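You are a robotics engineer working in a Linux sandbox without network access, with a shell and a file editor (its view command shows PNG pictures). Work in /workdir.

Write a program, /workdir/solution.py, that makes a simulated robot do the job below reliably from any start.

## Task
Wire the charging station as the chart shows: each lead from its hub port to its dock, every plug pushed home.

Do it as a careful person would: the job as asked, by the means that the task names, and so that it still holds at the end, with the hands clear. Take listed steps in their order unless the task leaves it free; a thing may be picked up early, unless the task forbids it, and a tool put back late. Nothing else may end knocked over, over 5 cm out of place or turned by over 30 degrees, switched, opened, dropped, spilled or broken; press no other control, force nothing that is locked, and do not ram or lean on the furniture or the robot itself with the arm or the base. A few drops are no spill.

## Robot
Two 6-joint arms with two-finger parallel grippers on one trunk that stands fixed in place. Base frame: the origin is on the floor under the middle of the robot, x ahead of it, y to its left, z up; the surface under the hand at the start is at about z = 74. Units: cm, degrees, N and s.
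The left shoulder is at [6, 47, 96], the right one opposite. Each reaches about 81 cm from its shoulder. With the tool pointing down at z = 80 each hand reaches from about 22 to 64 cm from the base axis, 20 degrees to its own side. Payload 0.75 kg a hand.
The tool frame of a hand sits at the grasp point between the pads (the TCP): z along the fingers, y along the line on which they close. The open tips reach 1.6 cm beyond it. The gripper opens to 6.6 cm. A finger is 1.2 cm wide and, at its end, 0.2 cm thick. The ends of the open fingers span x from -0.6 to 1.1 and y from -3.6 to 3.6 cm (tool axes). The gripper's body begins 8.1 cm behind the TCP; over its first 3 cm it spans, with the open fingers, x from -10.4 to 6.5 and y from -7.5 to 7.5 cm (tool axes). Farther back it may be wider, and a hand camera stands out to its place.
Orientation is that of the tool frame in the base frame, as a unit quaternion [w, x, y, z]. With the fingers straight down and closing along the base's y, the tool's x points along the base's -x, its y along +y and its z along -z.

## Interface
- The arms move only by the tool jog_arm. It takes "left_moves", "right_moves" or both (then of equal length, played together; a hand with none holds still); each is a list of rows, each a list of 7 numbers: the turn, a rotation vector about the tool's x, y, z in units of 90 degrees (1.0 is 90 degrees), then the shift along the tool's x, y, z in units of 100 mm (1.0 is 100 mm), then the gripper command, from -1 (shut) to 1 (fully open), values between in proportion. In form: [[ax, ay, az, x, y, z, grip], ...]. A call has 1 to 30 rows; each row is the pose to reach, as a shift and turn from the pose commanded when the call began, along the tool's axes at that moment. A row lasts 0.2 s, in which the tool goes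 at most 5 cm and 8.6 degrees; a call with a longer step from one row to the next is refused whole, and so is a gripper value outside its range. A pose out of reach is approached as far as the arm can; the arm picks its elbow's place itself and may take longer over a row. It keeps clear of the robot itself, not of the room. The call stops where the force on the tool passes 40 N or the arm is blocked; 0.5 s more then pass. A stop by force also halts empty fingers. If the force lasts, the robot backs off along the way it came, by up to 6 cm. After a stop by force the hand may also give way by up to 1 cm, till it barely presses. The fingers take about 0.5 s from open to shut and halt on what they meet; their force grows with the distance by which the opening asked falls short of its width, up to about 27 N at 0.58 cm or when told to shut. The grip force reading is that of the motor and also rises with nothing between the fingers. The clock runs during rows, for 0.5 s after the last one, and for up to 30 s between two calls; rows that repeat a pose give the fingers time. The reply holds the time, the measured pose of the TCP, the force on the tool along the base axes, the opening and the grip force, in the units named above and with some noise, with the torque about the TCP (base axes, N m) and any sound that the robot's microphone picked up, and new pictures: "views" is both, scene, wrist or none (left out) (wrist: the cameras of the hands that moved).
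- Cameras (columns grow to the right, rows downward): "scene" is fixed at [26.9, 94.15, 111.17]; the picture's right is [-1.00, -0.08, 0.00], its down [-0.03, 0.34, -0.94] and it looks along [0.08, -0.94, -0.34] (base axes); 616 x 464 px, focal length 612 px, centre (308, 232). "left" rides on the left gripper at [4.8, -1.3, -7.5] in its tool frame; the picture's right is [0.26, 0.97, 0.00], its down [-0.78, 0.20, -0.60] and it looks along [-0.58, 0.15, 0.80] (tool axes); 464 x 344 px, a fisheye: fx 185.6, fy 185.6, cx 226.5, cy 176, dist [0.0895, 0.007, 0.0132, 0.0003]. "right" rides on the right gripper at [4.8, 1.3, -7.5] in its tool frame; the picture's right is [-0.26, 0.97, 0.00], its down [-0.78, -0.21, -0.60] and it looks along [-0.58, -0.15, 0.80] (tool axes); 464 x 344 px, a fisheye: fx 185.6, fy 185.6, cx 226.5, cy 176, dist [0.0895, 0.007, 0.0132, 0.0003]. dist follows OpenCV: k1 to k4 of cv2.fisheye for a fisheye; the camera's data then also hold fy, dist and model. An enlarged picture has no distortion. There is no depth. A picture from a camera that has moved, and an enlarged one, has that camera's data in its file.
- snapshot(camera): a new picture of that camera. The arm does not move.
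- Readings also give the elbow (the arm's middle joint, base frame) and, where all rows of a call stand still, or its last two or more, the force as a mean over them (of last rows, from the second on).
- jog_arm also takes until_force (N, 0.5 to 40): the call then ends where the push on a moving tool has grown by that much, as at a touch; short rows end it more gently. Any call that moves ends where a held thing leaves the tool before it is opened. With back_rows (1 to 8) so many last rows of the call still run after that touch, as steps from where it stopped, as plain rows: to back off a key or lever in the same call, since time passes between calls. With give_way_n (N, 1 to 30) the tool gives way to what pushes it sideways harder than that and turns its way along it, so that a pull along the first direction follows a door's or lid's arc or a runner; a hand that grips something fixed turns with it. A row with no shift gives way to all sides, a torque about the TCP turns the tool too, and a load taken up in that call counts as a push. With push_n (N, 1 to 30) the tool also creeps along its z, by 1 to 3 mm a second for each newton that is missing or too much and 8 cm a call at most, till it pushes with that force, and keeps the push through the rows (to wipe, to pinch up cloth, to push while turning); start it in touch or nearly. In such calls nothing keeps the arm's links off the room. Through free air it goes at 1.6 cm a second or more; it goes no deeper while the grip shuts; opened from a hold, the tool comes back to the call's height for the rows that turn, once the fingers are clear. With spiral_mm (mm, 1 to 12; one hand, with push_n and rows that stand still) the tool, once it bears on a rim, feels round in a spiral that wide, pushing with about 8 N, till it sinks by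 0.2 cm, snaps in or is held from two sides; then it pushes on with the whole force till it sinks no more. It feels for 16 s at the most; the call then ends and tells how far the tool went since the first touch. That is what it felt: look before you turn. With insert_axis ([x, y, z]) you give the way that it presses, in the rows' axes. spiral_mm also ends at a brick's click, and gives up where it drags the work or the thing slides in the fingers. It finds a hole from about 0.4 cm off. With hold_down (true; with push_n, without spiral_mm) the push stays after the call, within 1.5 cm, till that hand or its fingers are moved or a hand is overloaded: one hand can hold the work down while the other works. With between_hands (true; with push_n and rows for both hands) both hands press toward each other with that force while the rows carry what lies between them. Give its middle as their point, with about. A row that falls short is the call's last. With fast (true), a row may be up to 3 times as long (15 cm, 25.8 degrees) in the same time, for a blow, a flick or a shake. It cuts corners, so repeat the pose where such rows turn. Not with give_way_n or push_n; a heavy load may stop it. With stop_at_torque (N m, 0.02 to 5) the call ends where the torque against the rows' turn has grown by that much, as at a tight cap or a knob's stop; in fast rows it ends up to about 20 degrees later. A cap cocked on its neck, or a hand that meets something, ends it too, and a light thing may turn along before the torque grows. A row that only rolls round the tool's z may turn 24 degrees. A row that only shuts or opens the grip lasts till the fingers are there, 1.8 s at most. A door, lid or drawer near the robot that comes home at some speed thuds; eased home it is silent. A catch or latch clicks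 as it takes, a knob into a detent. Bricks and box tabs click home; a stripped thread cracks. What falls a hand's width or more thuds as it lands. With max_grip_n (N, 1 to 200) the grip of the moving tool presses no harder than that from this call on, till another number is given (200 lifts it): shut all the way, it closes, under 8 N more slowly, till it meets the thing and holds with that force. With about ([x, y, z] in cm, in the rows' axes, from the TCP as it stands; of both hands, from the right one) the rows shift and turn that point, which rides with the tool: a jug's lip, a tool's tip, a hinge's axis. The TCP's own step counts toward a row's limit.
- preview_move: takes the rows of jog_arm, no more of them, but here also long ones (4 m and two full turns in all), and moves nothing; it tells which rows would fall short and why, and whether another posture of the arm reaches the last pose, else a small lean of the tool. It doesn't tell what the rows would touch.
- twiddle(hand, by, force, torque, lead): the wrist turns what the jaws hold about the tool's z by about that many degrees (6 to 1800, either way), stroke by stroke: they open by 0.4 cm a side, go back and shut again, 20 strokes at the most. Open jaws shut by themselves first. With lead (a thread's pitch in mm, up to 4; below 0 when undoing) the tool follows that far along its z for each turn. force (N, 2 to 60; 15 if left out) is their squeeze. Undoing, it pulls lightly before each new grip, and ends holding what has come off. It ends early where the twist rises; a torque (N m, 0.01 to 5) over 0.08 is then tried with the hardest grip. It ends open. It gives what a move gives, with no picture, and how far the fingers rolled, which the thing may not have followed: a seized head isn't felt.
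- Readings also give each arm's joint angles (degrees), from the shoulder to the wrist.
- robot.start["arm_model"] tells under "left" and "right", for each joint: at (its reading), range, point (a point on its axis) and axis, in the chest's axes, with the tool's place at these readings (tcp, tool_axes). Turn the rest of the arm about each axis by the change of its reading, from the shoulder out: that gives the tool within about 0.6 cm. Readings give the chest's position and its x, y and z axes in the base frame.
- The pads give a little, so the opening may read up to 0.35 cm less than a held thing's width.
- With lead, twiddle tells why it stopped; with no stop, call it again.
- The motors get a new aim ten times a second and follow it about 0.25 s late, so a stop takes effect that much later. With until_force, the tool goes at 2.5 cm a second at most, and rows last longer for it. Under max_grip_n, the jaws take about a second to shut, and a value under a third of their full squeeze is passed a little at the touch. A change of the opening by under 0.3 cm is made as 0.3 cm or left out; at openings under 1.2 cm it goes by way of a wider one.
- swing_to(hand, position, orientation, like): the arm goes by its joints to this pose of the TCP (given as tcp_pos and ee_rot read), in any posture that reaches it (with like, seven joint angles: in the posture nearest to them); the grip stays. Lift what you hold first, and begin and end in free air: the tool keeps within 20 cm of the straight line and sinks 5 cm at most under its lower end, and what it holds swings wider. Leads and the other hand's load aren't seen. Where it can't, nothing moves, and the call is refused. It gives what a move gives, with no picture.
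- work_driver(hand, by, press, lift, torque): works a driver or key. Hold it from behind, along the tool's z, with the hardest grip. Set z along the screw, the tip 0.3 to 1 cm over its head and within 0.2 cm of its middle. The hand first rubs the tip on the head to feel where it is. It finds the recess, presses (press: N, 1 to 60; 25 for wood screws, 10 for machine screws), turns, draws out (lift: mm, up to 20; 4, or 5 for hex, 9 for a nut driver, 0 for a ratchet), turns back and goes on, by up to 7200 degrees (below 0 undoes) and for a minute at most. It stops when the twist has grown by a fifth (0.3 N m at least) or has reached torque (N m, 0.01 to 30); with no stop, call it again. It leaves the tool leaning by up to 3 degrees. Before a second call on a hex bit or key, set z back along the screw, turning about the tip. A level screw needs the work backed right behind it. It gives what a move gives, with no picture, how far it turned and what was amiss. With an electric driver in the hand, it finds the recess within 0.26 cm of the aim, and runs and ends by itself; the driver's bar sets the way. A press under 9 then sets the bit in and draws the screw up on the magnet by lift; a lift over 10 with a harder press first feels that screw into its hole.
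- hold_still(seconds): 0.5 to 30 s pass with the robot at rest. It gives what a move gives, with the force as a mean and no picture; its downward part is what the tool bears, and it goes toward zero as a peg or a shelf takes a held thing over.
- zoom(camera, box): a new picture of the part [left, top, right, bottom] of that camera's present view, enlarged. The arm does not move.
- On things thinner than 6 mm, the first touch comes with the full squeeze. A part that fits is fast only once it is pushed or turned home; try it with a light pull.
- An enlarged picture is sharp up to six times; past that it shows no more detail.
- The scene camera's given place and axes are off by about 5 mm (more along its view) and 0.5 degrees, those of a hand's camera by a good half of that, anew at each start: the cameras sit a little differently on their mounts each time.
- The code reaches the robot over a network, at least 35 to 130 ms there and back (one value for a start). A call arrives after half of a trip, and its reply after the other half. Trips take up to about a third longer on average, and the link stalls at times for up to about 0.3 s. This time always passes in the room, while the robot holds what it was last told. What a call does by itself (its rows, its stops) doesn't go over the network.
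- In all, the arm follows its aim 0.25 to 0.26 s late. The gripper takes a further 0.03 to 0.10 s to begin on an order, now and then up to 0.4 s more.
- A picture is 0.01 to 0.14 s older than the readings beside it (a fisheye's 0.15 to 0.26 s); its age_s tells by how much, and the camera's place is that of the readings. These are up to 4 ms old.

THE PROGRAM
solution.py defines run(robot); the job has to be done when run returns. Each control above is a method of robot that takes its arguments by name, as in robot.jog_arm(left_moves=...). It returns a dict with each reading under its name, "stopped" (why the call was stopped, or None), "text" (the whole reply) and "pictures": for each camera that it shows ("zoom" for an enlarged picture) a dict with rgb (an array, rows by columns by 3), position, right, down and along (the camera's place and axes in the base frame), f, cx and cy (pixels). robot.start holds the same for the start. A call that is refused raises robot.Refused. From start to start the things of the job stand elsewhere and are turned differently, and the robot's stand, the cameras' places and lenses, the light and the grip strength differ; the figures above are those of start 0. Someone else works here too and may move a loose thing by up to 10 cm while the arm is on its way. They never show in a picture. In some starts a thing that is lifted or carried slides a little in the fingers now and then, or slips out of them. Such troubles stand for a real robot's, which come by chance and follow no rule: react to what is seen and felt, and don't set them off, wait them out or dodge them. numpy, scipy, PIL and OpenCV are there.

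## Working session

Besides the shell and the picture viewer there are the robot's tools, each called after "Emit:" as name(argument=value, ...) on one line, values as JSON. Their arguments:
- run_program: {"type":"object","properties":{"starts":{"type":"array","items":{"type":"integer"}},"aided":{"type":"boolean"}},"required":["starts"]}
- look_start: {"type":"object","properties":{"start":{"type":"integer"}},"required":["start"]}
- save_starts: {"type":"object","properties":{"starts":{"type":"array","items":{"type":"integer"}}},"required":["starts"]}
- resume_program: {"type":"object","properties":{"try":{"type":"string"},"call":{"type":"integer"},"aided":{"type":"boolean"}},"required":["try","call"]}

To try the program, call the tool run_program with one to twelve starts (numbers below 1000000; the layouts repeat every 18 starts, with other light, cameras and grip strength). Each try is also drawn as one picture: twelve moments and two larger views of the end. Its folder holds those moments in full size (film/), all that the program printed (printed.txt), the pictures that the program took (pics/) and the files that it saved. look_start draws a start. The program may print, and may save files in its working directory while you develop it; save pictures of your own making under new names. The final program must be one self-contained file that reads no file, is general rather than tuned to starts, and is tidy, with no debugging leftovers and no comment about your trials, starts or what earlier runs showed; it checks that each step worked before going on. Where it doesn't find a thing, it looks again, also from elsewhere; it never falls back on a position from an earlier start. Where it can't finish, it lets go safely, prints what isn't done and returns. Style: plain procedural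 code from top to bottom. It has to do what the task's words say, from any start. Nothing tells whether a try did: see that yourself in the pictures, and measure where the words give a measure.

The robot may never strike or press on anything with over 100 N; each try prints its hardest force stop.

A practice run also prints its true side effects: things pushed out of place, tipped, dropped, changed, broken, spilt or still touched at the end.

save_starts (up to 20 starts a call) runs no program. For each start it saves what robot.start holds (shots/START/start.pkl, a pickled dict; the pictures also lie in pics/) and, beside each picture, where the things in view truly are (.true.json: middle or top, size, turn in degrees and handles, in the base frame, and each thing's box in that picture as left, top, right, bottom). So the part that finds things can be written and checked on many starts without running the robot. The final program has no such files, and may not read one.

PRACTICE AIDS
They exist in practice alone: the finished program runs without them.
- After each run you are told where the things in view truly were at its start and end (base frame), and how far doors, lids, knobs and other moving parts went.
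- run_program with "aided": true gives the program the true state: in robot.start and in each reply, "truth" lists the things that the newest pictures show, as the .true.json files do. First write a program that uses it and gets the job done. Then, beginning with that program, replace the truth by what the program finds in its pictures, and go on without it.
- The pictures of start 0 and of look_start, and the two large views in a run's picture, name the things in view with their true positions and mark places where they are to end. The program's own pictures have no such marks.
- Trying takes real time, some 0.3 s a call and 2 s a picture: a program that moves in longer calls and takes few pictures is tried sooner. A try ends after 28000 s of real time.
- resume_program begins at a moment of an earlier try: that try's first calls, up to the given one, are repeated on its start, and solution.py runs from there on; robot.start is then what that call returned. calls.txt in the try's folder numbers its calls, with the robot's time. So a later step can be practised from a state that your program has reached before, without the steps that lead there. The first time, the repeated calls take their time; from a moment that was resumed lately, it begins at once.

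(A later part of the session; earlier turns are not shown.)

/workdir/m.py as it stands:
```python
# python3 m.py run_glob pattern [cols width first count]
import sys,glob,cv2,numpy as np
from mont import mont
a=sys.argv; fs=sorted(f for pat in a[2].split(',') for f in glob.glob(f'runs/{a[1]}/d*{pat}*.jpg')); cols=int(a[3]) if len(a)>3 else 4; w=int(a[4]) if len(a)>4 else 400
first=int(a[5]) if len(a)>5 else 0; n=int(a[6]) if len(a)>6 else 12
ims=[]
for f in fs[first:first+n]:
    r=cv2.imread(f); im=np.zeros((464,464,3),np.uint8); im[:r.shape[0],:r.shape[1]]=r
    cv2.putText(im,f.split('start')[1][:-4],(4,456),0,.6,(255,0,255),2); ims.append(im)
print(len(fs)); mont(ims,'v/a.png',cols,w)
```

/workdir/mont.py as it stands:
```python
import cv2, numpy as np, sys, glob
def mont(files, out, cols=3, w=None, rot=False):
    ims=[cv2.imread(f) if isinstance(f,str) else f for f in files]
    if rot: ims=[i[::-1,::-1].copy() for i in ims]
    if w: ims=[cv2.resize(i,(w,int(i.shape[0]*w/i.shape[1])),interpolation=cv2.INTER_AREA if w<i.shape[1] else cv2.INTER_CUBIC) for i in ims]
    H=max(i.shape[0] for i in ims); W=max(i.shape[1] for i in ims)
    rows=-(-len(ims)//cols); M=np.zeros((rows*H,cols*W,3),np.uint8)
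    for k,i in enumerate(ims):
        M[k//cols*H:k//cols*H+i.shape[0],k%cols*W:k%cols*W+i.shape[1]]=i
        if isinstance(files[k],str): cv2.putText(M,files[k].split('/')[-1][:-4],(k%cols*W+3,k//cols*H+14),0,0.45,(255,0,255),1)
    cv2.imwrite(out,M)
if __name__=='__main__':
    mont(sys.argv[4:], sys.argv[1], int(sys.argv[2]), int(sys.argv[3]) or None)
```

```bash
cd /workdir; grep -v "      at\|^mount\|^study" runs/022_start0/notes.txt | cut -c1-170 | head -130
```

```text
leans left [[-0.2, -1.4, 4.9], [0.5, -0.6, 5.7], [-1.8, -0.2, 5.5]]
leans right [[-2.6, 2.8, -2.9], [-2.9, 1.7, -1.7], [-2.3, 0.4, -1.5]]
chart [('red', 1, -15), ('orange', 3, -29), ('yellow', 2, 25), ('green', 0, 40)] [0.92 0.92 0.91 0.9 ]
row heading 0.7
JOB the green lead in hub port 1 63.0
guesses [(array([37.,  8.]), -24, 1.9, 2.5), (array([43., 22.]), -24, 1.1, 1.6)]
   fits [('slim', array([37.8, 10.5, 75.1]), array([  0.,   3., -23.]), 3.9, 0.3), ('wide', array([38.7, 10.6, 74.3]), array([  1.,   0., -20.]), 13.3, 0.97)]
route left 40 direct [38.7 10.6 74.3] -20
   near [38.8  10.69 74.38] [  1.  -0. -20.] 8.4 0.85
   grip 1.6 1.6 0.0
   down [ 0.11 -0.02  0.08] [-4.9  5.2  7.8]
   held [-0.91  0.01  2.43] [ 0.3 39.9  0.5] 4.4 0.8 1.59 27.4
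   held [-0.92  0.    2.46] [ 0.1 40.2  0.3] 4.1 0.83 1.59 27.3
   port [0.31 0.61 0.12] [ 0.6 -1.6  0. ] [0.15, 0.07] 16.4 [-0.32 -0.08  0.11]
   held [-0.89  0.02  2.41] [-0.  40.4  0.1] 4.0 0.8 1.59 27.1
   port [0.39 0.63 0.11] [ 0.7 -0.   0.6] [0.2, 0.08] 15.6 [-0.4  -0.1   0.12]
      f 3 [-0.56  0.27  0.13] [-2.   1.6  0.3]
      f 6 [-0.53  0.17  0.13] [-10.9   4.8   2.5] 1.59
      f 10 [-0.52  0.14  0.12] [-16.8   6.7   3.1] 1.59
      f 13 [-0.5   0.06  0.11] [-19.    7.4   3.1] 1.59
      f 16 [-0.5   0.05  0.11] [-21.6   6.2   0.9] 1.59
      f 19 [-0.48  0.04  0.1 ] [-26.    7.    3.9] 1.59
      f 22 [-0.48  0.03  0.1 ] [-27.5  10.1   2.9] 1.59
      f 25 [-0.47  0.02  0.1 ] [-30.7   9.5   1.7] 1.59
      f 28 [-0.43  0.02  0.12] [-31.5   7.9   1.2] 1.61
   RESULT green wide left stuck [-0.43  0.02  0.12]
   inspect green wide [0.16 0.24 0.16] 0.46 [ 0.09 -0.04  0.01] 0.4 0.06
JOB the green lead in hub port 1 99.0
   inspect green wide [0.13 0.23 0.13] 0.47 [ 0.1  -0.04  0.01] 0.4 0.08
guesses [(array([48.,  8.]), -8, 2.1, 2.7), (array([43., 22.]), -24, 1.2, 1.8)]
   fits [('slim', array([48. , 10.8, 75.8]), array([ -1.,   2., -13.]), 3.2, 0.34), ('wide', array([48.5, 11.1, 75.3]), array([-0.,  1., -4.]), 9.9, 1.0)]
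route left 35 direct [48.5 11.1 75.3] -4
   near [48.73 11.26 75.28] [ 0.  1. -4.] 7.1 0.89
   grip 1.6 1.6 0.0
   down [-0.08  0.02 -0.06] [-1.5  1.4  0.4]
   held [-1.12  0.01  2.32] [ 0.2 35.3  0.6] 5.7 0.84 1.59 26.6
   held [-1.05  0.02  2.25] [ 0.  35.7  0.3] 3.9 0.77 1.59 27.4
   port [0.27 0.5  0.13] [ 0.3 -1.5 -0.2] [0.17, 0.07] 14.9 [-0.28 -0.06  0.1 ]
   held [-1.13  0.01  2.27] [ 0.1 35.5  0.3] 3.8 0.77 1.59 26.8
   port [0.39 0.46 0.18] [ 0.1 -1.8 -0.7] [0.17, 0.06] 14.0 [-0.39 -0.1   0.12]
      f 3 [-0.56  0.18  0.17] [-4.1  2.2  0.9]
      f 6 [-0.56  0.07  0.15] [-8.4  3.3  1.8] 1.59
      f 10 [-0.55  0.06  0.14] [-14.6   3.8   2.9] 1.59
      f 13 [-0.55  0.06  0.14] [-17.5   6.8   3. ] 1.59
      f 16 [-0.54  0.05  0.14] [-21.7   5.7   2.1] 1.59
      f 19 [-0.53  0.04  0.13] [-25.    8.    4.2] 1.59
      f 22 [-0.52  0.05  0.14] [-27.3   8.2   2.1] 1.59
      f 25 [-0.52  0.03  0.13] [-29.6   7.5   2.3] 1.59
      f 28 [-0.49  0.05  0.14] [-32.8   6.    1.1] 1.61
   RESULT green wide left stuck [-0.49  0.05  0.14]
   inspect green wide [0.17 0.23 0.14] 0.47 [-0.89 -0.21 -0.02] 3.0 0.3
JOB the green lead in hub port 1 136.8
   inspect green wide [0.13 0.24 0.15] 0.48 [-0.9  -0.21 -0.02] 2.6 0.26
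guesses [(array([48.,  8.]), -4, 2.0, 2.6), (array([43., 22.]), -16, 1.2, 1.8)]
   fits [('slim', array([48.3, 11.8, 75.5]), array([1., 0., 2.]), 3.8, 0.36), ('wide', array([48.5, 11.7, 75.2]), array([ 0.,  2., -2.]), 10.6, 1.0)]
route left 35 direct [48.5 11.7 75.2] -2
   near [48.68 11.73 75.26] [ 1.  1. -2.] 7.6 0.88
   grip 1.6 1.6 0.02
   down [ 0.04  0.08 -0.01] [-1.1  1.4  1.2]
   held [-1.14  0.    2.36] [ 0.2 35.6  0.3] 5.6 0.84 1.59 26.5
   held [-1.16  0.    2.37] [-0.  35.7  0.1] 3.9 0.79 1.59 27.2
   port [0.3  0.47 0.1 ] [ 0.4 -1.5 -0.1] [0.17, 0.07] 15.5 [-0.3  -0.07  0.1 ]
   held [-1.16  0.02  2.35] [ 0.  35.9  0.1] 3.9 0.78 1.59 27.8
   port [0.3  0.47 0.13] [ 0.1 -1.6 -0.9] [0.17, 0.05] 14.0 [-0.3  -0.07  0.1 ]
      f 3 [-0.51  0.4   0.1 ] [-2.3  1.2 -0.6]
      f 6 [-0.35  0.44  0.11] [-5.6  2.3  0.3] 1.59
      f 10 [-0.25  0.41  0.1 ] [-10.1   1.7   0.3] 1.59
      f 13 [-0.15  0.42  0.11] [-10.4   1.5  -1.5] 1.59
      f 16 [-0.1   0.42  0.11] [-14.3   3.1  -1.9] 1.59
      f 19 [0.01 0.45 0.11] [-15.2   0.9  -4.8] 1.59
   >> 167.4 ['heard: snap']
      f 22 [0.35 0.42 0.17] [-13.9  -1.1  -5.8] 1.59
   RESULT green wide left snap [0.35 0.42 0.17]
   inspect green wide [0.14 0.2  0.16] 0.34 [ 0.1   0.04 -0.06] 12.2 1.0
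JOB the green lead in its dock 172.9
guesses [(array([49.,  8.]), -8, 1.9, -4.5), (array([43., 22.]), -12, 1.2, -0.7)]
   fits [('wide', array([44.1, 24.1, 74.2]), array([ 3., -1., -7.]), 4.5, 0.39), ('slim', array([44. , 23.9, 74.3]), array([  1.,  -1., -10.]), 11.3, 1.0)]
route left 15 direct [44.  23.9 74.3] -10
   near [44.09 24.09 74.49] [ -1.   0. -10.] 9.6 0.96
   grip 1.6 1.6 0.0
   down [0.09 0.07 0.  ] [-1.2  1.1  1.9]
   held [-1.24 -0.02  1.75] [-0.3 13.5 -0.1] 5.3 0.52 1.2 26.9
   held [-1.24  0.    1.69] [-0.2 13.7 -0.1] 4.5 0.45 1.2 26.5
   port [0.1  0.28 0.1 ] [ 0.6 -0.1 -0.2] [0.38, 0.38] 16.1 [-0.1  -0.02  0.07]
   held [-1.25  0.01  1.71] [-0.3 13.8 -0.1] 5.1 0.48 1.2 27.1
   port [-0.03 -0.01  0.01] [0.2 0.1 0.7] [0.29, 0.29] 15.6 [ 0.03  0.01 -0.01]
      f 3 [-0.48  0.07  0.15] [-2.6  0.3  0.9]
      f 6 [-0.46  0.06  0.13] [-11.    1.9   3.2] 1.2
      f 10 [-0.46  0.06  0.13] [-13.7  -0.1   1.1] 1.2
      f 13 [-0.45  0.04  0.12] [-17.8   0.8   2.6] 1.2
      f 16 [-0.46  0.04  0.12] [-21.7   0.7   2.7] 1.2
      f 19 [-0.46  0.06  0.12] [-22.5   0.5  -0.3] 1.2
      f 22 [-0.45  0.06  0.12] [-26.3   1.1   1.6] 1.2
      f 25 [-0.45  0.05  0.13] [-26.5   0.9  -2.7] 1.2
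      f 28 [-0.44  0.05  0.13] [-29.2   1.3  -3. ] 1.2
      f 31 [-0.4   0.01  0.18] [-33.5   1.3   0.6] 1.2
      f 34 [-0.04  0.06  0.39] [-31.8   0.    2.1] 1.22
      f 37 [1.05 0.1  1.04] [-25.9  -1.4  -9.4] 1.2
      f 40 [1.05 0.03 1.01] [-32.1  -0.1 -11.5] 1.2
   RESULT green slim left stuck [1.05 0.03 1.01]
   inspect green slim [ 0.07 -0.21 -0.07] 0.85 [-0.39  0.   -0.  ] 0.3 0.05
JOB the green lead in its dock 211.5
   inspect green slim [ 0.05 -0.21 -0.06] 0.83 [-0.39  0.   -0.  ] 0.4 0.06
guesses [(array([48.,  8.]), -8, 1.9, -4.5), (array([48., 38.]), 28, 1.1, -0.6)]
   fits [('wide', array([48. , 40.5, 74. ]), array([-2.,  0., 26.]), 4.3, 0.4), ('slim', array([47.8, 40.7, 74.1]), array([ 3., -0., 31.]), 10.4, 0.96)]
route left 15 direct [47.8 40.7 74.1] 31
   near [47.88 40.86 74.31] [ 1. -1. 31.] 8.8 0.8
   grip 1.6 1.6 0.0
   down [ 0.01 -0.03  0.09] [-4.5  1.1  7.1]
   held [-1.4   0.02  1.74] [-0.5 14.2 -0. ] 5.0 0.56 1.2 26.8
   held [-1.33  0.01  1.75] [-0.2 14.5 -0. ] 4.9 0.64 1.2 26.2
   port [ 0.04  0.13 -0.01] [ 0.6 -0.1 -0.2] [0.38, 0.38] 15.1 [-0.04  0.    0.04]
   held [-1.33  0.01  1.74] [-0.2 14.7 -0.1] 5.2 0.48 1.2 27.3
   port [-0.01 -0.05  0.02] [0.1 0.1 0.3] [0.28, 0.28] 14.0 [0.01 0.01 0.02]
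      f 3 [-0.65  0.1   0.04] [-1.7  0.7 -1.1]
      f 6 [-0.44  0.12  0.03] [-5.  -0.8 -1.1] 1.2
      f 10 [-0.3   0.03  0.03] [-10.9  -1.2  -1. ] 1.2
      f 13 [-0.23  0.01  0.02] [-12.6  -0.9  -3.3] 1.2
      f 16 [-0.01 -0.02  0.01] [-13.    0.1  -4.7] 1.2
   >> 240.4 ['heard: snap']
      f 19 [ 0.14 -0.02 -0.01] [-19.7   0.3  -3.9] 1.2
   RESULT green slim left snap [ 0.14 -0.02 -0.01]
   inspect green slim [ 0.1  -0.25  0.53] 0.61 [-0.37  0.   -0.09] 4.6 0.45
JOB the green lead in its dock 245.7
   inspect green slim [-0.02 -0.24  0.69] 0.65 [-0.37 -0.04 -0.05] 5.4 0.51
   near [49.48 39.95 76.51] [1. 4. 1.] 9.7 0.97
   grip 1.6 1.6 0.0
   down [-0.03 -0.05 -0.02] [-2.3  0.1  0.8]
      f 4 [ 0.05 -0.02 -0.04] [-8.1  0.5  3.8] 1.2
      f 7 [ 0.06 -0.01 -0.04] [-11.3  -0.2   0.8] 1.2
```

View /workdir/runs/022_start0/film.png

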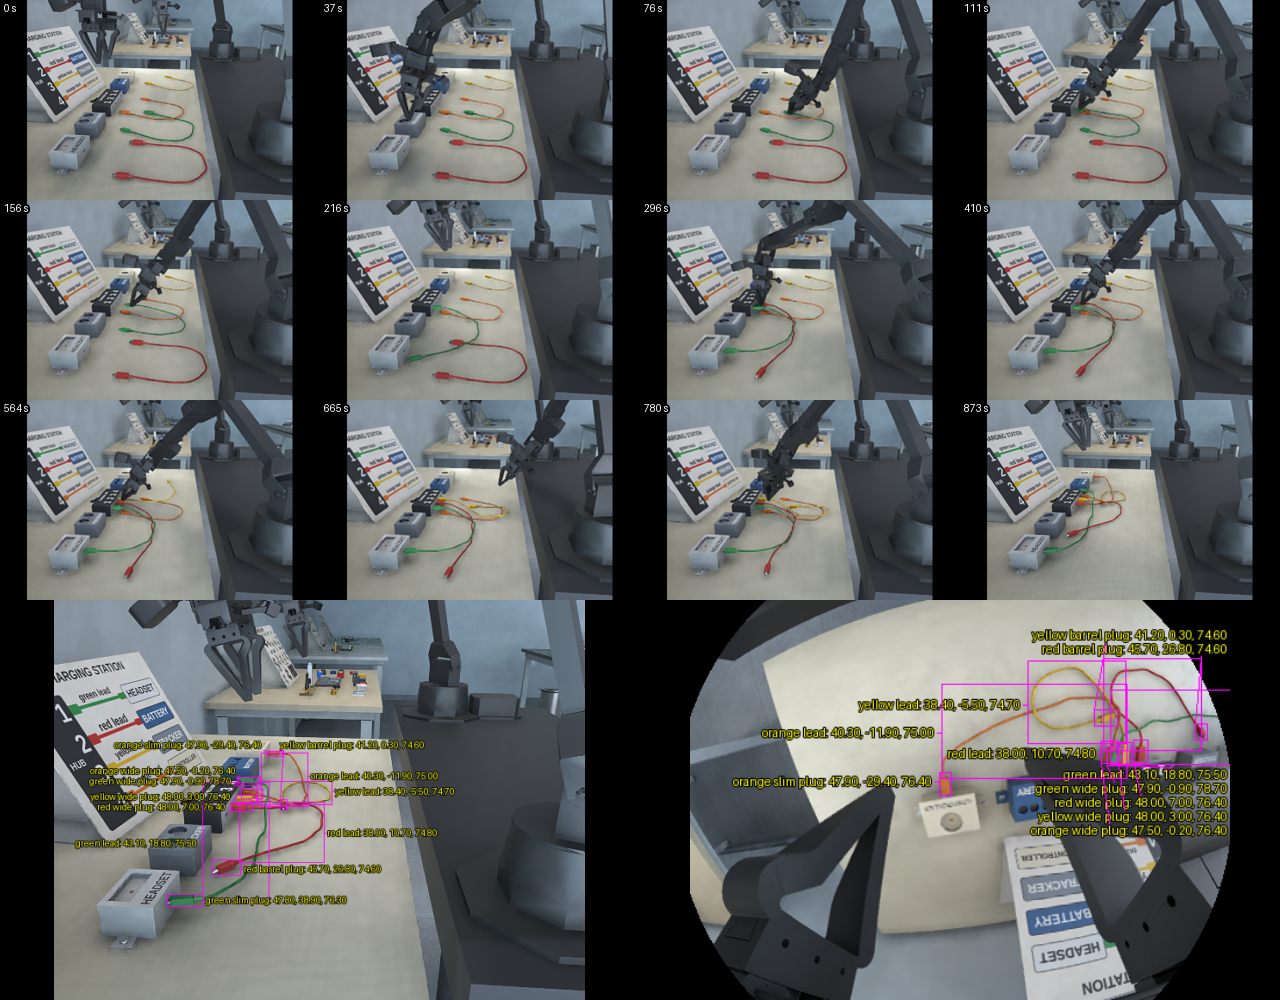

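```bash
cd /workdir && grep -v "      at\|^mount\|^study\|      f \|held\|grip \|   down" runs/022_start0/notes.txt | sed 's/array//g' | cut -c1-150 | tail -n +59 | grep -v "   port\|   fits" | head -120; python3 m.py 022_start0 port 4 464 0 12
```

```text
JOB the red lead in hub port 2 269.6
guesses [(([39., 29.]), -4, 1.8, 2.4), (([40., 44.]), -4, 1.5, 2.2)]
route left 10 direct [39.  31.  74.4] -3
   near [39.16 31.26 74.52] [-1. -0. -3.] 9.1 1.0
   MISS red wide left [-0.8   0.07  0.04]
   MISS red wide left [-0.77  0.   -0.28]
   MISS red wide left [-0.8  -0.02  0.03]
   MISS red wide left [-0.79 -0.01 -0.21]
   MISS red wide left [-0.76  0.18 -0.14]
   MISS red wide left [-0.74 -0.07 -0.24]
   MISS red wide left [-0.76 -0.12  0.12]
   MISS red wide left [-0.79 -0.16 -0.4 ]
SETBACK the plug did not find its port
JOB the red lead in hub port 2 383.2
   inspect red wide [0.16 0.14 0.08] 0.57 [-0.63 -0.03 -0.01] 0.2 0.07
guesses [(([46.,  3.]), -24, 2.3, 3.0), (([41.,  4.]), 168, 0.9, 1.7), (([39., 41.]), -108, 1.1, 1.6), (([40., 44.]), 76, 1.0, 1.6)]
route left 35 direct [47.2  6.1 74.3] -18
   near [47.26  6.2  74.37] [  0.   1. -18.] 9.5 1.0
   >> 414.4 ['heard: snap']
   RESULT red wide left snap [0.27 0.35 0.1 ]
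   inspect red wide [-0.17 -0.17  0.59] 0.32 [-0.21  0.2  -0.05] 5.6 0.48
JOB the red lead in its dock 419.9
guesses [(([49.,  3.]), -4, 2.6, -5.1), (([39., 40.]), -104, 1.0, -0.5), (([40., 44.]), 76, 1.0, -0.5), (([40., 44.]), 76, 0.9, -0.3), (([40., 44.]), 
route left 25 relay [38.8 46.4 73.5] 77
   near [39.16 46.45 74.03] [ 1.  3. 77.] 5.7 0.52
   >> 433.3 ['stopped in row 1 (left hand): the force on the tool passed its limit at 54 N (the readings are from after the stop); the commanded pose 
SETBACK stopped in row 1 (left hand): the force on the tool passed its limit at 54 N (the readings are from after the stop); the commanded pose is now
JOB the red lead in its dock 442.0
guesses [(([49.,  3.]), -4, 2.6, -5.1), (([39., 44.]), 72, 1.1, -0.6)]
route left 25 relay [38.2 46.6 73.6] 78
   near [38.58 46.58 74.05] [ 2.  6. 78.] 5.0 0.47
   >> 451.4 ['stopped in row 1 (left hand): the force on the tool passed its limit at 51 N (the readings are from after the stop); the commanded pose 
SETBACK stopped in row 1 (left hand): the force on the tool passed its limit at 51 N (the readings are from after the stop); the commanded pose is now
JOB the red lead in its dock 459.8
guesses [(([49.,  3.]), -4, 2.6, -5.1), (([39., 44.]), 76, 1.2, -0.6)]
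route left 25 relay [37.5 46.6 73.6] 78
   near [37.83 46.61 74.1 ] [ 2.  8. 79.] 4.9 0.47
   >> 469.3 ['stopped in row 1 (left hand): the force on the tool passed its limit at 53 N (the readings are from after the stop); the commanded pose 
SETBACK stopped in row 1 (left hand): the force on the tool passed its limit at 53 N (the readings are from after the stop); the commanded pose is now
JOB the yellow lead in hub port 3 477.8
guesses [(([ 32., -40.]), -40, 1.6, 2.4), (([ 41., -27.]), -36, 1.8, 2.6)]
route right 25 relay [ 43.9 -26.2  74.9] -35
   near [ 43.69 -26.15  74.86] [  1.  -2. -34.] 10.6 1.0
   put [38.9  2.9 74.5] 0.004
guesses [(([31., -1.]), 32, 1.0, 1.5), (([37.,  1.]), 24, 2.5, 3.1), (([ 31., -35.]), -72, 1.4, 2.2), (([38.,  1.]), 16, 2.2, 2.9)]
route left 35 direct [38.1  4.8 73.8] 22
   near [38.3   4.74 74.01] [ 1.  4. 23.] 8.9 1.0
   RESULT yellow wide left stuck [-0.61 -0.1   0.14]
   inspect yellow wide [0.01 0.15 0.05] 0.56 [ 0.01 -0.01  0.01] 0.1 0.02
JOB the yellow lead in hub port 3 534.0
   inspect yellow wide [-0.01  0.14  0.04] 0.59 [-0.08  0.    0.01] 0.3 0.08
guesses [(([47., -0.]), 12, 2.7, 3.1), (([ 31., -33.]), -80, 1.4, 2.2), (([48., -0.]), 16, 2.2, 2.9)]
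route left 35 direct [48.2  3.4 73.8] 15
   near [48.31  3.42 73.99] [ 1.  1. 16.] 9.6 1.0
   >> 563.2 ['heard: snap']
   RESULT yellow wide left snap [0.18 0.31 0.05]
   inspect yellow wide [-0.03  0.16  0.08] 0.45 [ 0.15  0.03 -0.06] 12.7 1.0
JOB the yellow lead in its dock 568.7
guesses [(([38., -1.]), -180, 1.0, -0.4), (([41., -1.]), 172, 1.0, -0.4), (([ 31., -33.]), -80, 1.4, -0.7), (([49.,  1.]), 0, 2.6, -5.1)]
route right 25 relay [ 34.5 -32.6  74.6] -77
   near [ 33.98 -32.29  74.72] [  1.  -4. -76.] 10.0 1.0
   put [38.4  4.4 74.6] 0.0
guesses [(([49., -1.]), -4, 3.0, -5.6), (([36.,  2.]), 4, 2.2, -1.4), (([27.,  1.]), -20, 1.0, -0.2), (([28.,  1.]), -12, 1.0, -0.3), (([30.,  1.]), -
route left 35 direct [37.2  3.9 74.4] 9
   near [37.34  4.62 76.04] [-3.  3.  6.] 0.6 0.09
SETBACK the plug is no longer where it was seen
JOB the yellow lead in its dock 647.8
guesses [(([49., -1.]), -4, 2.8, -5.4), (([36.,  2.]), 8, 2.2, -1.5), (([27.,  1.]), -20, 1.0, -0.3), (([23.,  2.]), 172, 0.9, -0.1), (([22.,  3.]), 1
guesses [(([50.,  2.]), -4, 2.2, -4.3), (([37.,  4.]), 8, 1.4, -0.6)]
guesses []
guesses []
guesses [(([37.,  3.]), 8, 2.2, -1.4)]
guesses [(([37.,  2.]), 8, 2.0, -1.2)]
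guesses [(([51.,  3.]), 0, 2.4, -4.7)]
guesses []
guesses []
SETBACK the plug was not found within reach
JOB the yellow lead in its dock 718.5
guesses [(([49., -1.]), -4, 3.0, -5.5), (([28.,  1.]), -20, 0.9, -0.1), (([29.,  1.]), -12, 0.9, -0.1), (([36.,  2.]), 4, 2.0, -1.2), (([24.,  2.]), -
guesses [(([50.,  2.]), -4, 2.2, -4.4), (([37.,  4.]), 8, 1.4, -0.6)]
route left 35 direct [37.9  6.  73.6] 11
   near [37.58  6.06 75.28] [ 5.  1. 21.] 1.8 0.19
SETBACK the plug is no longer where it was seen
JOB the orange lead in hub port 4 738.5
guesses [(([46.,  9.]), -20, 1.6, 2.4), (([41., -6.]), -24, 1.6, 2.3)]
route left 25 direct [47.  10.9 74.4] -25
   near [47.15 10.97 74.48] [ -0.   1. -25.] 8.8 0.99
   >> 750.6 ['stopped in row 5 (left hand): the force on the tool passed its limit at 40 N (the readings are from after the stop); the commanded pose 
SETBACK stopped in row 5 (left hand): the force on the tool passed its limit at 40 N (the readings are from after the stop); the commanded pose is now
JOB the orange lead in hub port 4 757.1
   inspect orange wide [-0.05  0.08  0.02] 0.39 [-0.3  0.  -0. ] 0.0 0.0
guesses [(([45.,  5.]), -48, 1.3, 1.8), (([45.,  8.]), -16, 1.2, 1.9), (([41., -6.]), -24, 1.6, 2.3)]
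route left 25 direct [46.1 10.1 74.3] -28
   near [46.24  9.72 74.57] [  1.   5. -28.] 7.7 0.94
JOB the orange lead in hub port 4 785.9
guesses [(([44.,  8.]), -24, 1.7, 2.5), (([41., 10.]), 164, 0.9, 1.6), (([41., -6.]), -24, 1.6, 2.3)]
route left 25 direct [46.1 10.1 74.3] -29
   near [46.21 10.24 74.49] [  1.   6. -28.] 7.7 0.99
   >> 796.1 ['heard: pop']
   RESULT orange wide left stuck [-0.5  -0.01 -0.08]
   inspect orange wide [ 0.53 -0.12 -0.55] 0.26 [-0.26 -0.    0.  ] 0.2 0.04
JOB the orange lead in its dock 817.1
guesses [(([38.,  2.]), -44, 0.9, -0.3), (([37.,  3.]), -44, 1.0, -0.4), (([37.,  4.]), -36, 1.0, -0.4), (([34.,  7.]), 124, 1.2, -0.6), (([41., -6.])
route right 40 direct [43.  -3.8 75.1] -19
   near [42.77 -3.85 75.11] [  1.  -3. -19.] 8.9 1.0
   MISS orange slim right [-0.54  0.07 -0.01]
   >> 864.7 ['heard: snap']
   RESULT orange slim right snap [ 0.15 -0.07 -0.13]
   inspect orange slim [-0.47 -0.65 -0.41] 0.71 [ 0.07  0.03 -0.03] 11.3 1.0
30
```

View /workdir/v/a.png

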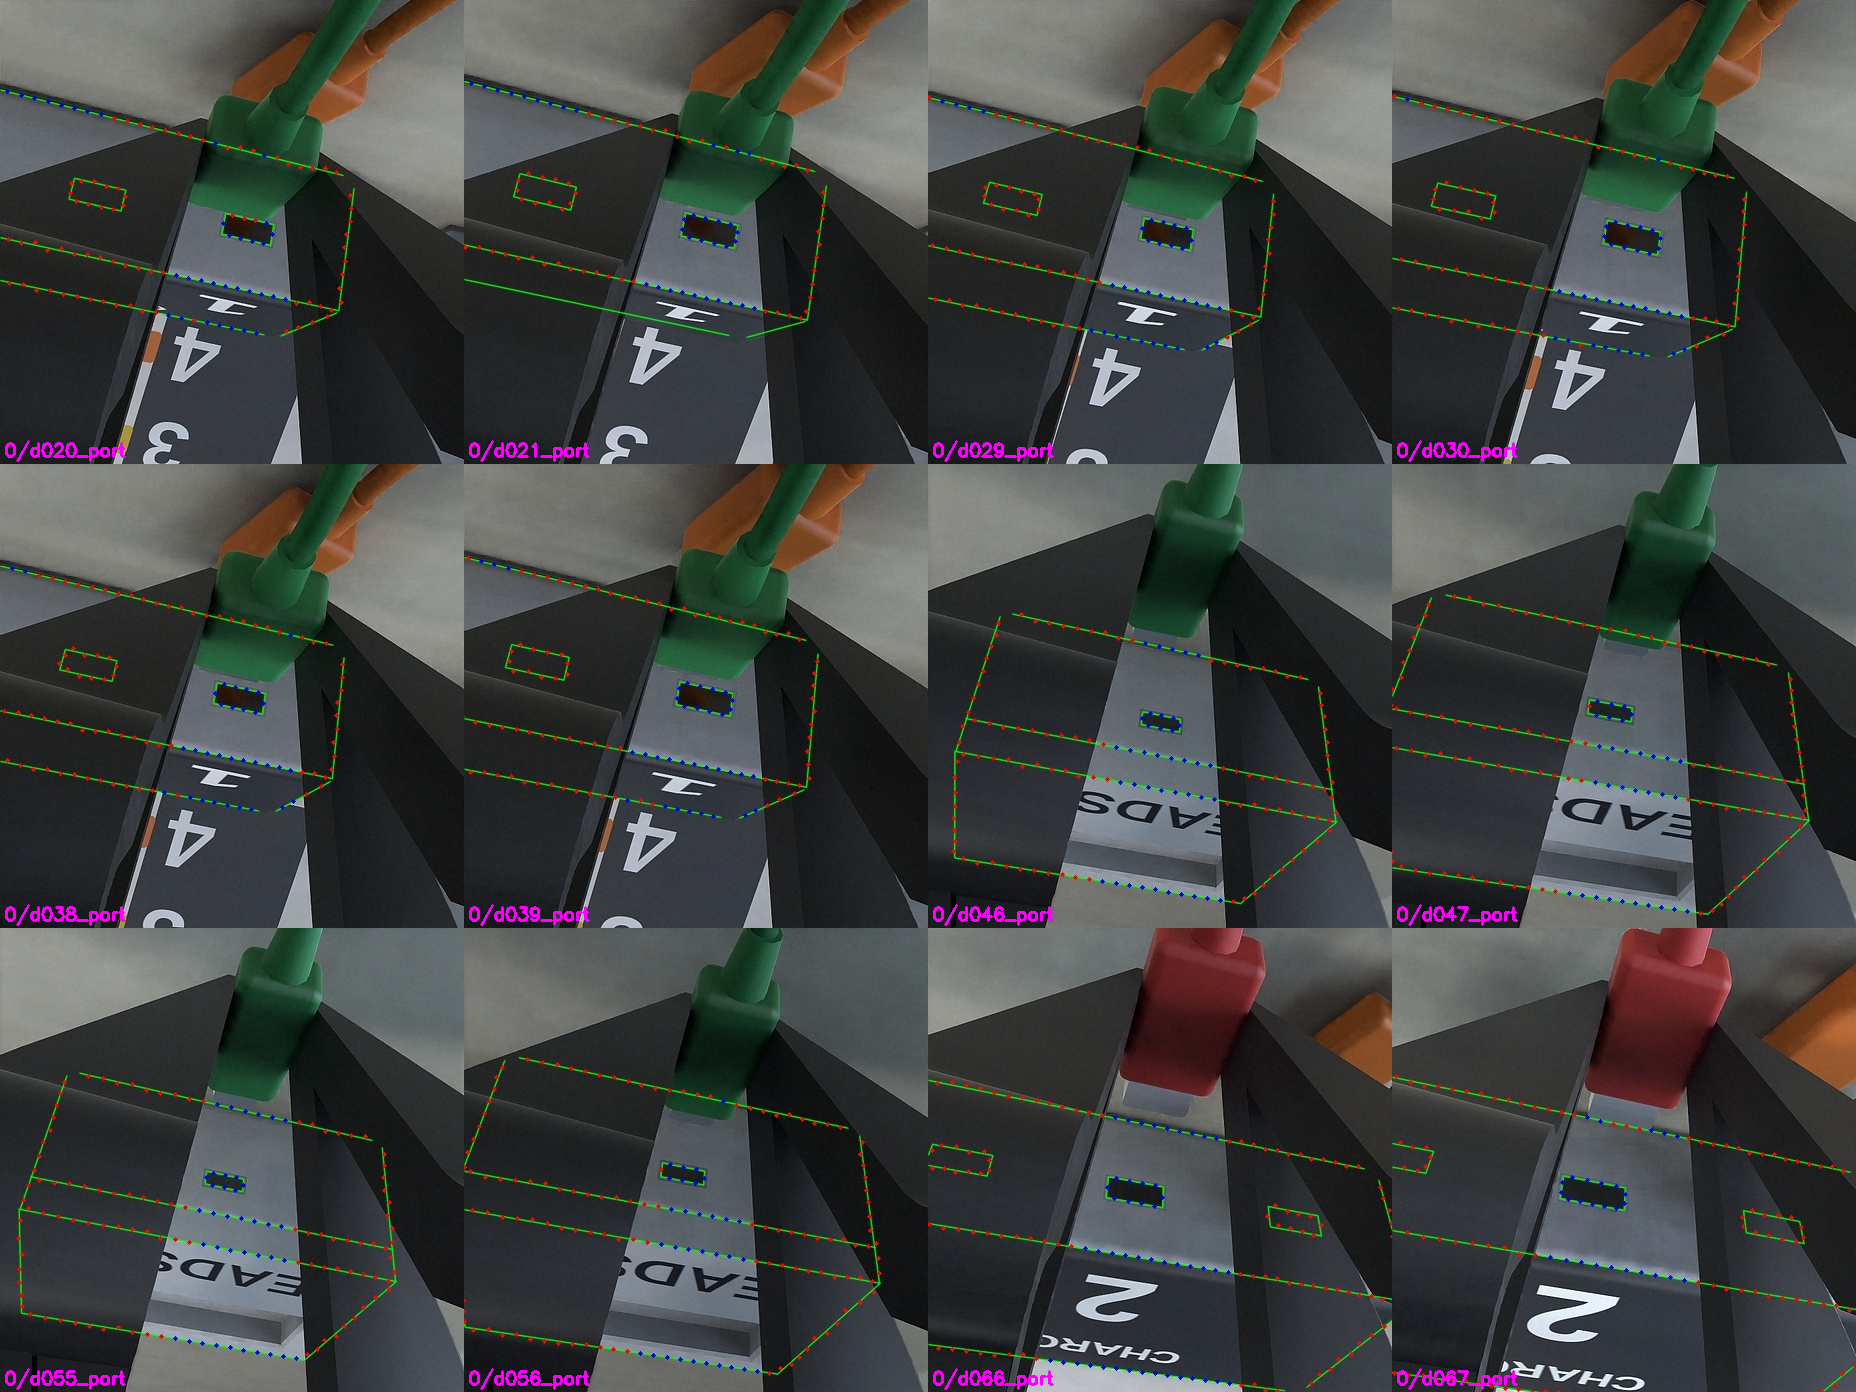

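```bash
cd /workdir
ls runs/022_start0/d*.jpg | sed 's/.*\/d//;s/.jpg//' | tr '\n' ' ' | cut -c900-2600; grep -n -A9 "route left 25 relay" runs/022_start0/notes.txt | head -12 | cut -c1-150;  grep -n -B3 -A3 "put \[" runs/022_start0/notes.txt | cut -c1-150
```

```text
095_near 096_leads 097_leads 098_plug 099_near 100_held 101_put 102_leads 103_leads 104_plug 105_near 106_held 107_port 108_port 109_inspect 110_inspect 111_leads 112_leads 113_plug 114_near 115_held 116_port 117_port 118_inspect 119_leads 120_leads 121_plug 122_plug 123_plug 124_near 125_held 126_put 127_leads 128_leads 129_plug 130_near 130_plug 131_leads 132_leads 133_plug 134_plug 135_plug 136_leads 137_plug 138_plug 139_leads 140_leads 141_leads 142_plug 143_leads 144_plug 145_leads 146_plug 147_leads 148_leads 149_leads 150_leads 151_plug 152_plug 153_plug 154_leads 155_plug 156_near 156_plug 157_leads 158_leads 159_plug 160_near 161_held 162_inspect 163_leads 164_leads 165_plug 166_plug 167_near 168_leads 169_leads 170_plug 171_near 172_held 173_port 174_port 175_inspect 176_leads 177_leads 178_plug 179_plug 180_near 181_held 182_port 183_port 184_port 185_inspect 
292:route left 25 relay [38.8 46.4 73.5] 77
293-   near [39.16 46.45 74.03] [ 1.  3. 77.] 5.7 0.52
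294-   grip 1.6 1.6 0.0
295-   down [ 0.1  -0.02  0.44] [-8.1 -0.9 18.7]
296-   >> 433.3 ['stopped in row 1 (left hand): the force on the tool passed its limit at 54 N (the readings are from after the stop); the commanded p
297-SETBACK stopped in row 1 (left hand): the force on the tool passed its limit at 54 N (the readings are from after the stop); the commanded pose is
298-JOB the red lead in its dock 442.0
299-guesses [(array([49.,  3.]), -4, 2.6, -5.1), (array([39., 44.]), 72, 1.1, -0.6)]
300-   fits [('wide', array([37.9, 46.2, 74.2]), array([ 2.,  2., 83.]), 3.2, 0.29), ('barrel', array([38.2, 46.6, 73.6]), array([ 4.,  3., 78.]), 9.7
301:route left 25 relay [38.2 46.6 73.6] 78
302-   near [38.58 46.58 74.05] [ 2.  6. 78.] 5.0 0.47
303-   grip 1.6 1.6 0.0
321-   grip 1.6 1.6 0.0
322-   down [-0.09  0.01  0.05] [-1.6 -1.5  3.6]
323-   held [-1.28 -0.02  2.06] [ 0.1 23.7  0.4] 6.8 0.98 1.59 26.8
324:   put [38.9  2.9 74.5] 0.004
325-   down [0.24 0.03 0.09] [-3.1 -4.7  3. ]
326-guesses [(array([31., -1.]), 32, 1.0, 1.5), (array([37.,  1.]), 24, 2.5, 3.1), (array([ 31., -35.]), -72, 1.4, 2.2), (array([38.,  1.]), 16, 2.2, 
327-   fits [('barrel', array([37.4,  4. , 74.6]), array([-2.,  2., 17.]), 3.7, 0.31), ('wide', array([38.1,  4.8, 73.8]), array([ 0.,  3., 22.]), 10.
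--
382-   grip 1.6 1.6 0.0
383-   down [0.09 0.23 0.43] [-1.8 -1.2 15.5]
384-   held [-1.25 -0.05  2.09] [-0.1 23.9 -0.1] 6.1 0.95 1.04 27.3
385:   put [38.4  4.4 74.6] 0.0
386-   down [ 0.14 -0.02 -0.1 ] [-2.3 -4.7  2.7]
387-guesses [(array([49., -1.]), -4, 3.0, -5.6), (array([36.,  2.]), 4, 2.2, -1.4), (array([27.,  1.]), -20, 1.0, -0.2), (array([28.,  1.]), -12, 1.0,
388-   fits [('wide', array([36.9,  3.9, 73.6]), array([-3., -1., 10.]), 6.1, 0.38), ('barrel', array([37.2,  3.9, 74.4]), array([-4.,  2.,  9.]), 15.
```

```bash
cd /workdir && wc -l src/*.py && cat build.py
```

```text
   29 src/debug.py
  298 src/p1.py
  247 src/p2.py
  109 src/p3.py
  557 src/p4.py
 1240 total
# python3 build.py [final] : src/p*.py -> solution.py (with debug hooks unless final); dev.py always has the hooks
import sys, glob
text = ''.join(open(f).read() for f in sorted(glob.glob('/workdir/src/p?.py')))
dev = text + '\n' + open('/workdir/src/debug.py').read()
open('/workdir/dev.py', 'w').write(dev)
if 'final' in sys.argv:
    dev = ''.join(l for l in text.splitlines(True) if not l.rstrip().endswith('#D'))
for extra in sys.argv[1:]:
    if extra.endswith('.py'): dev += open(extra).read()
open('/workdir/solution.py', 'w').write(dev)
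```

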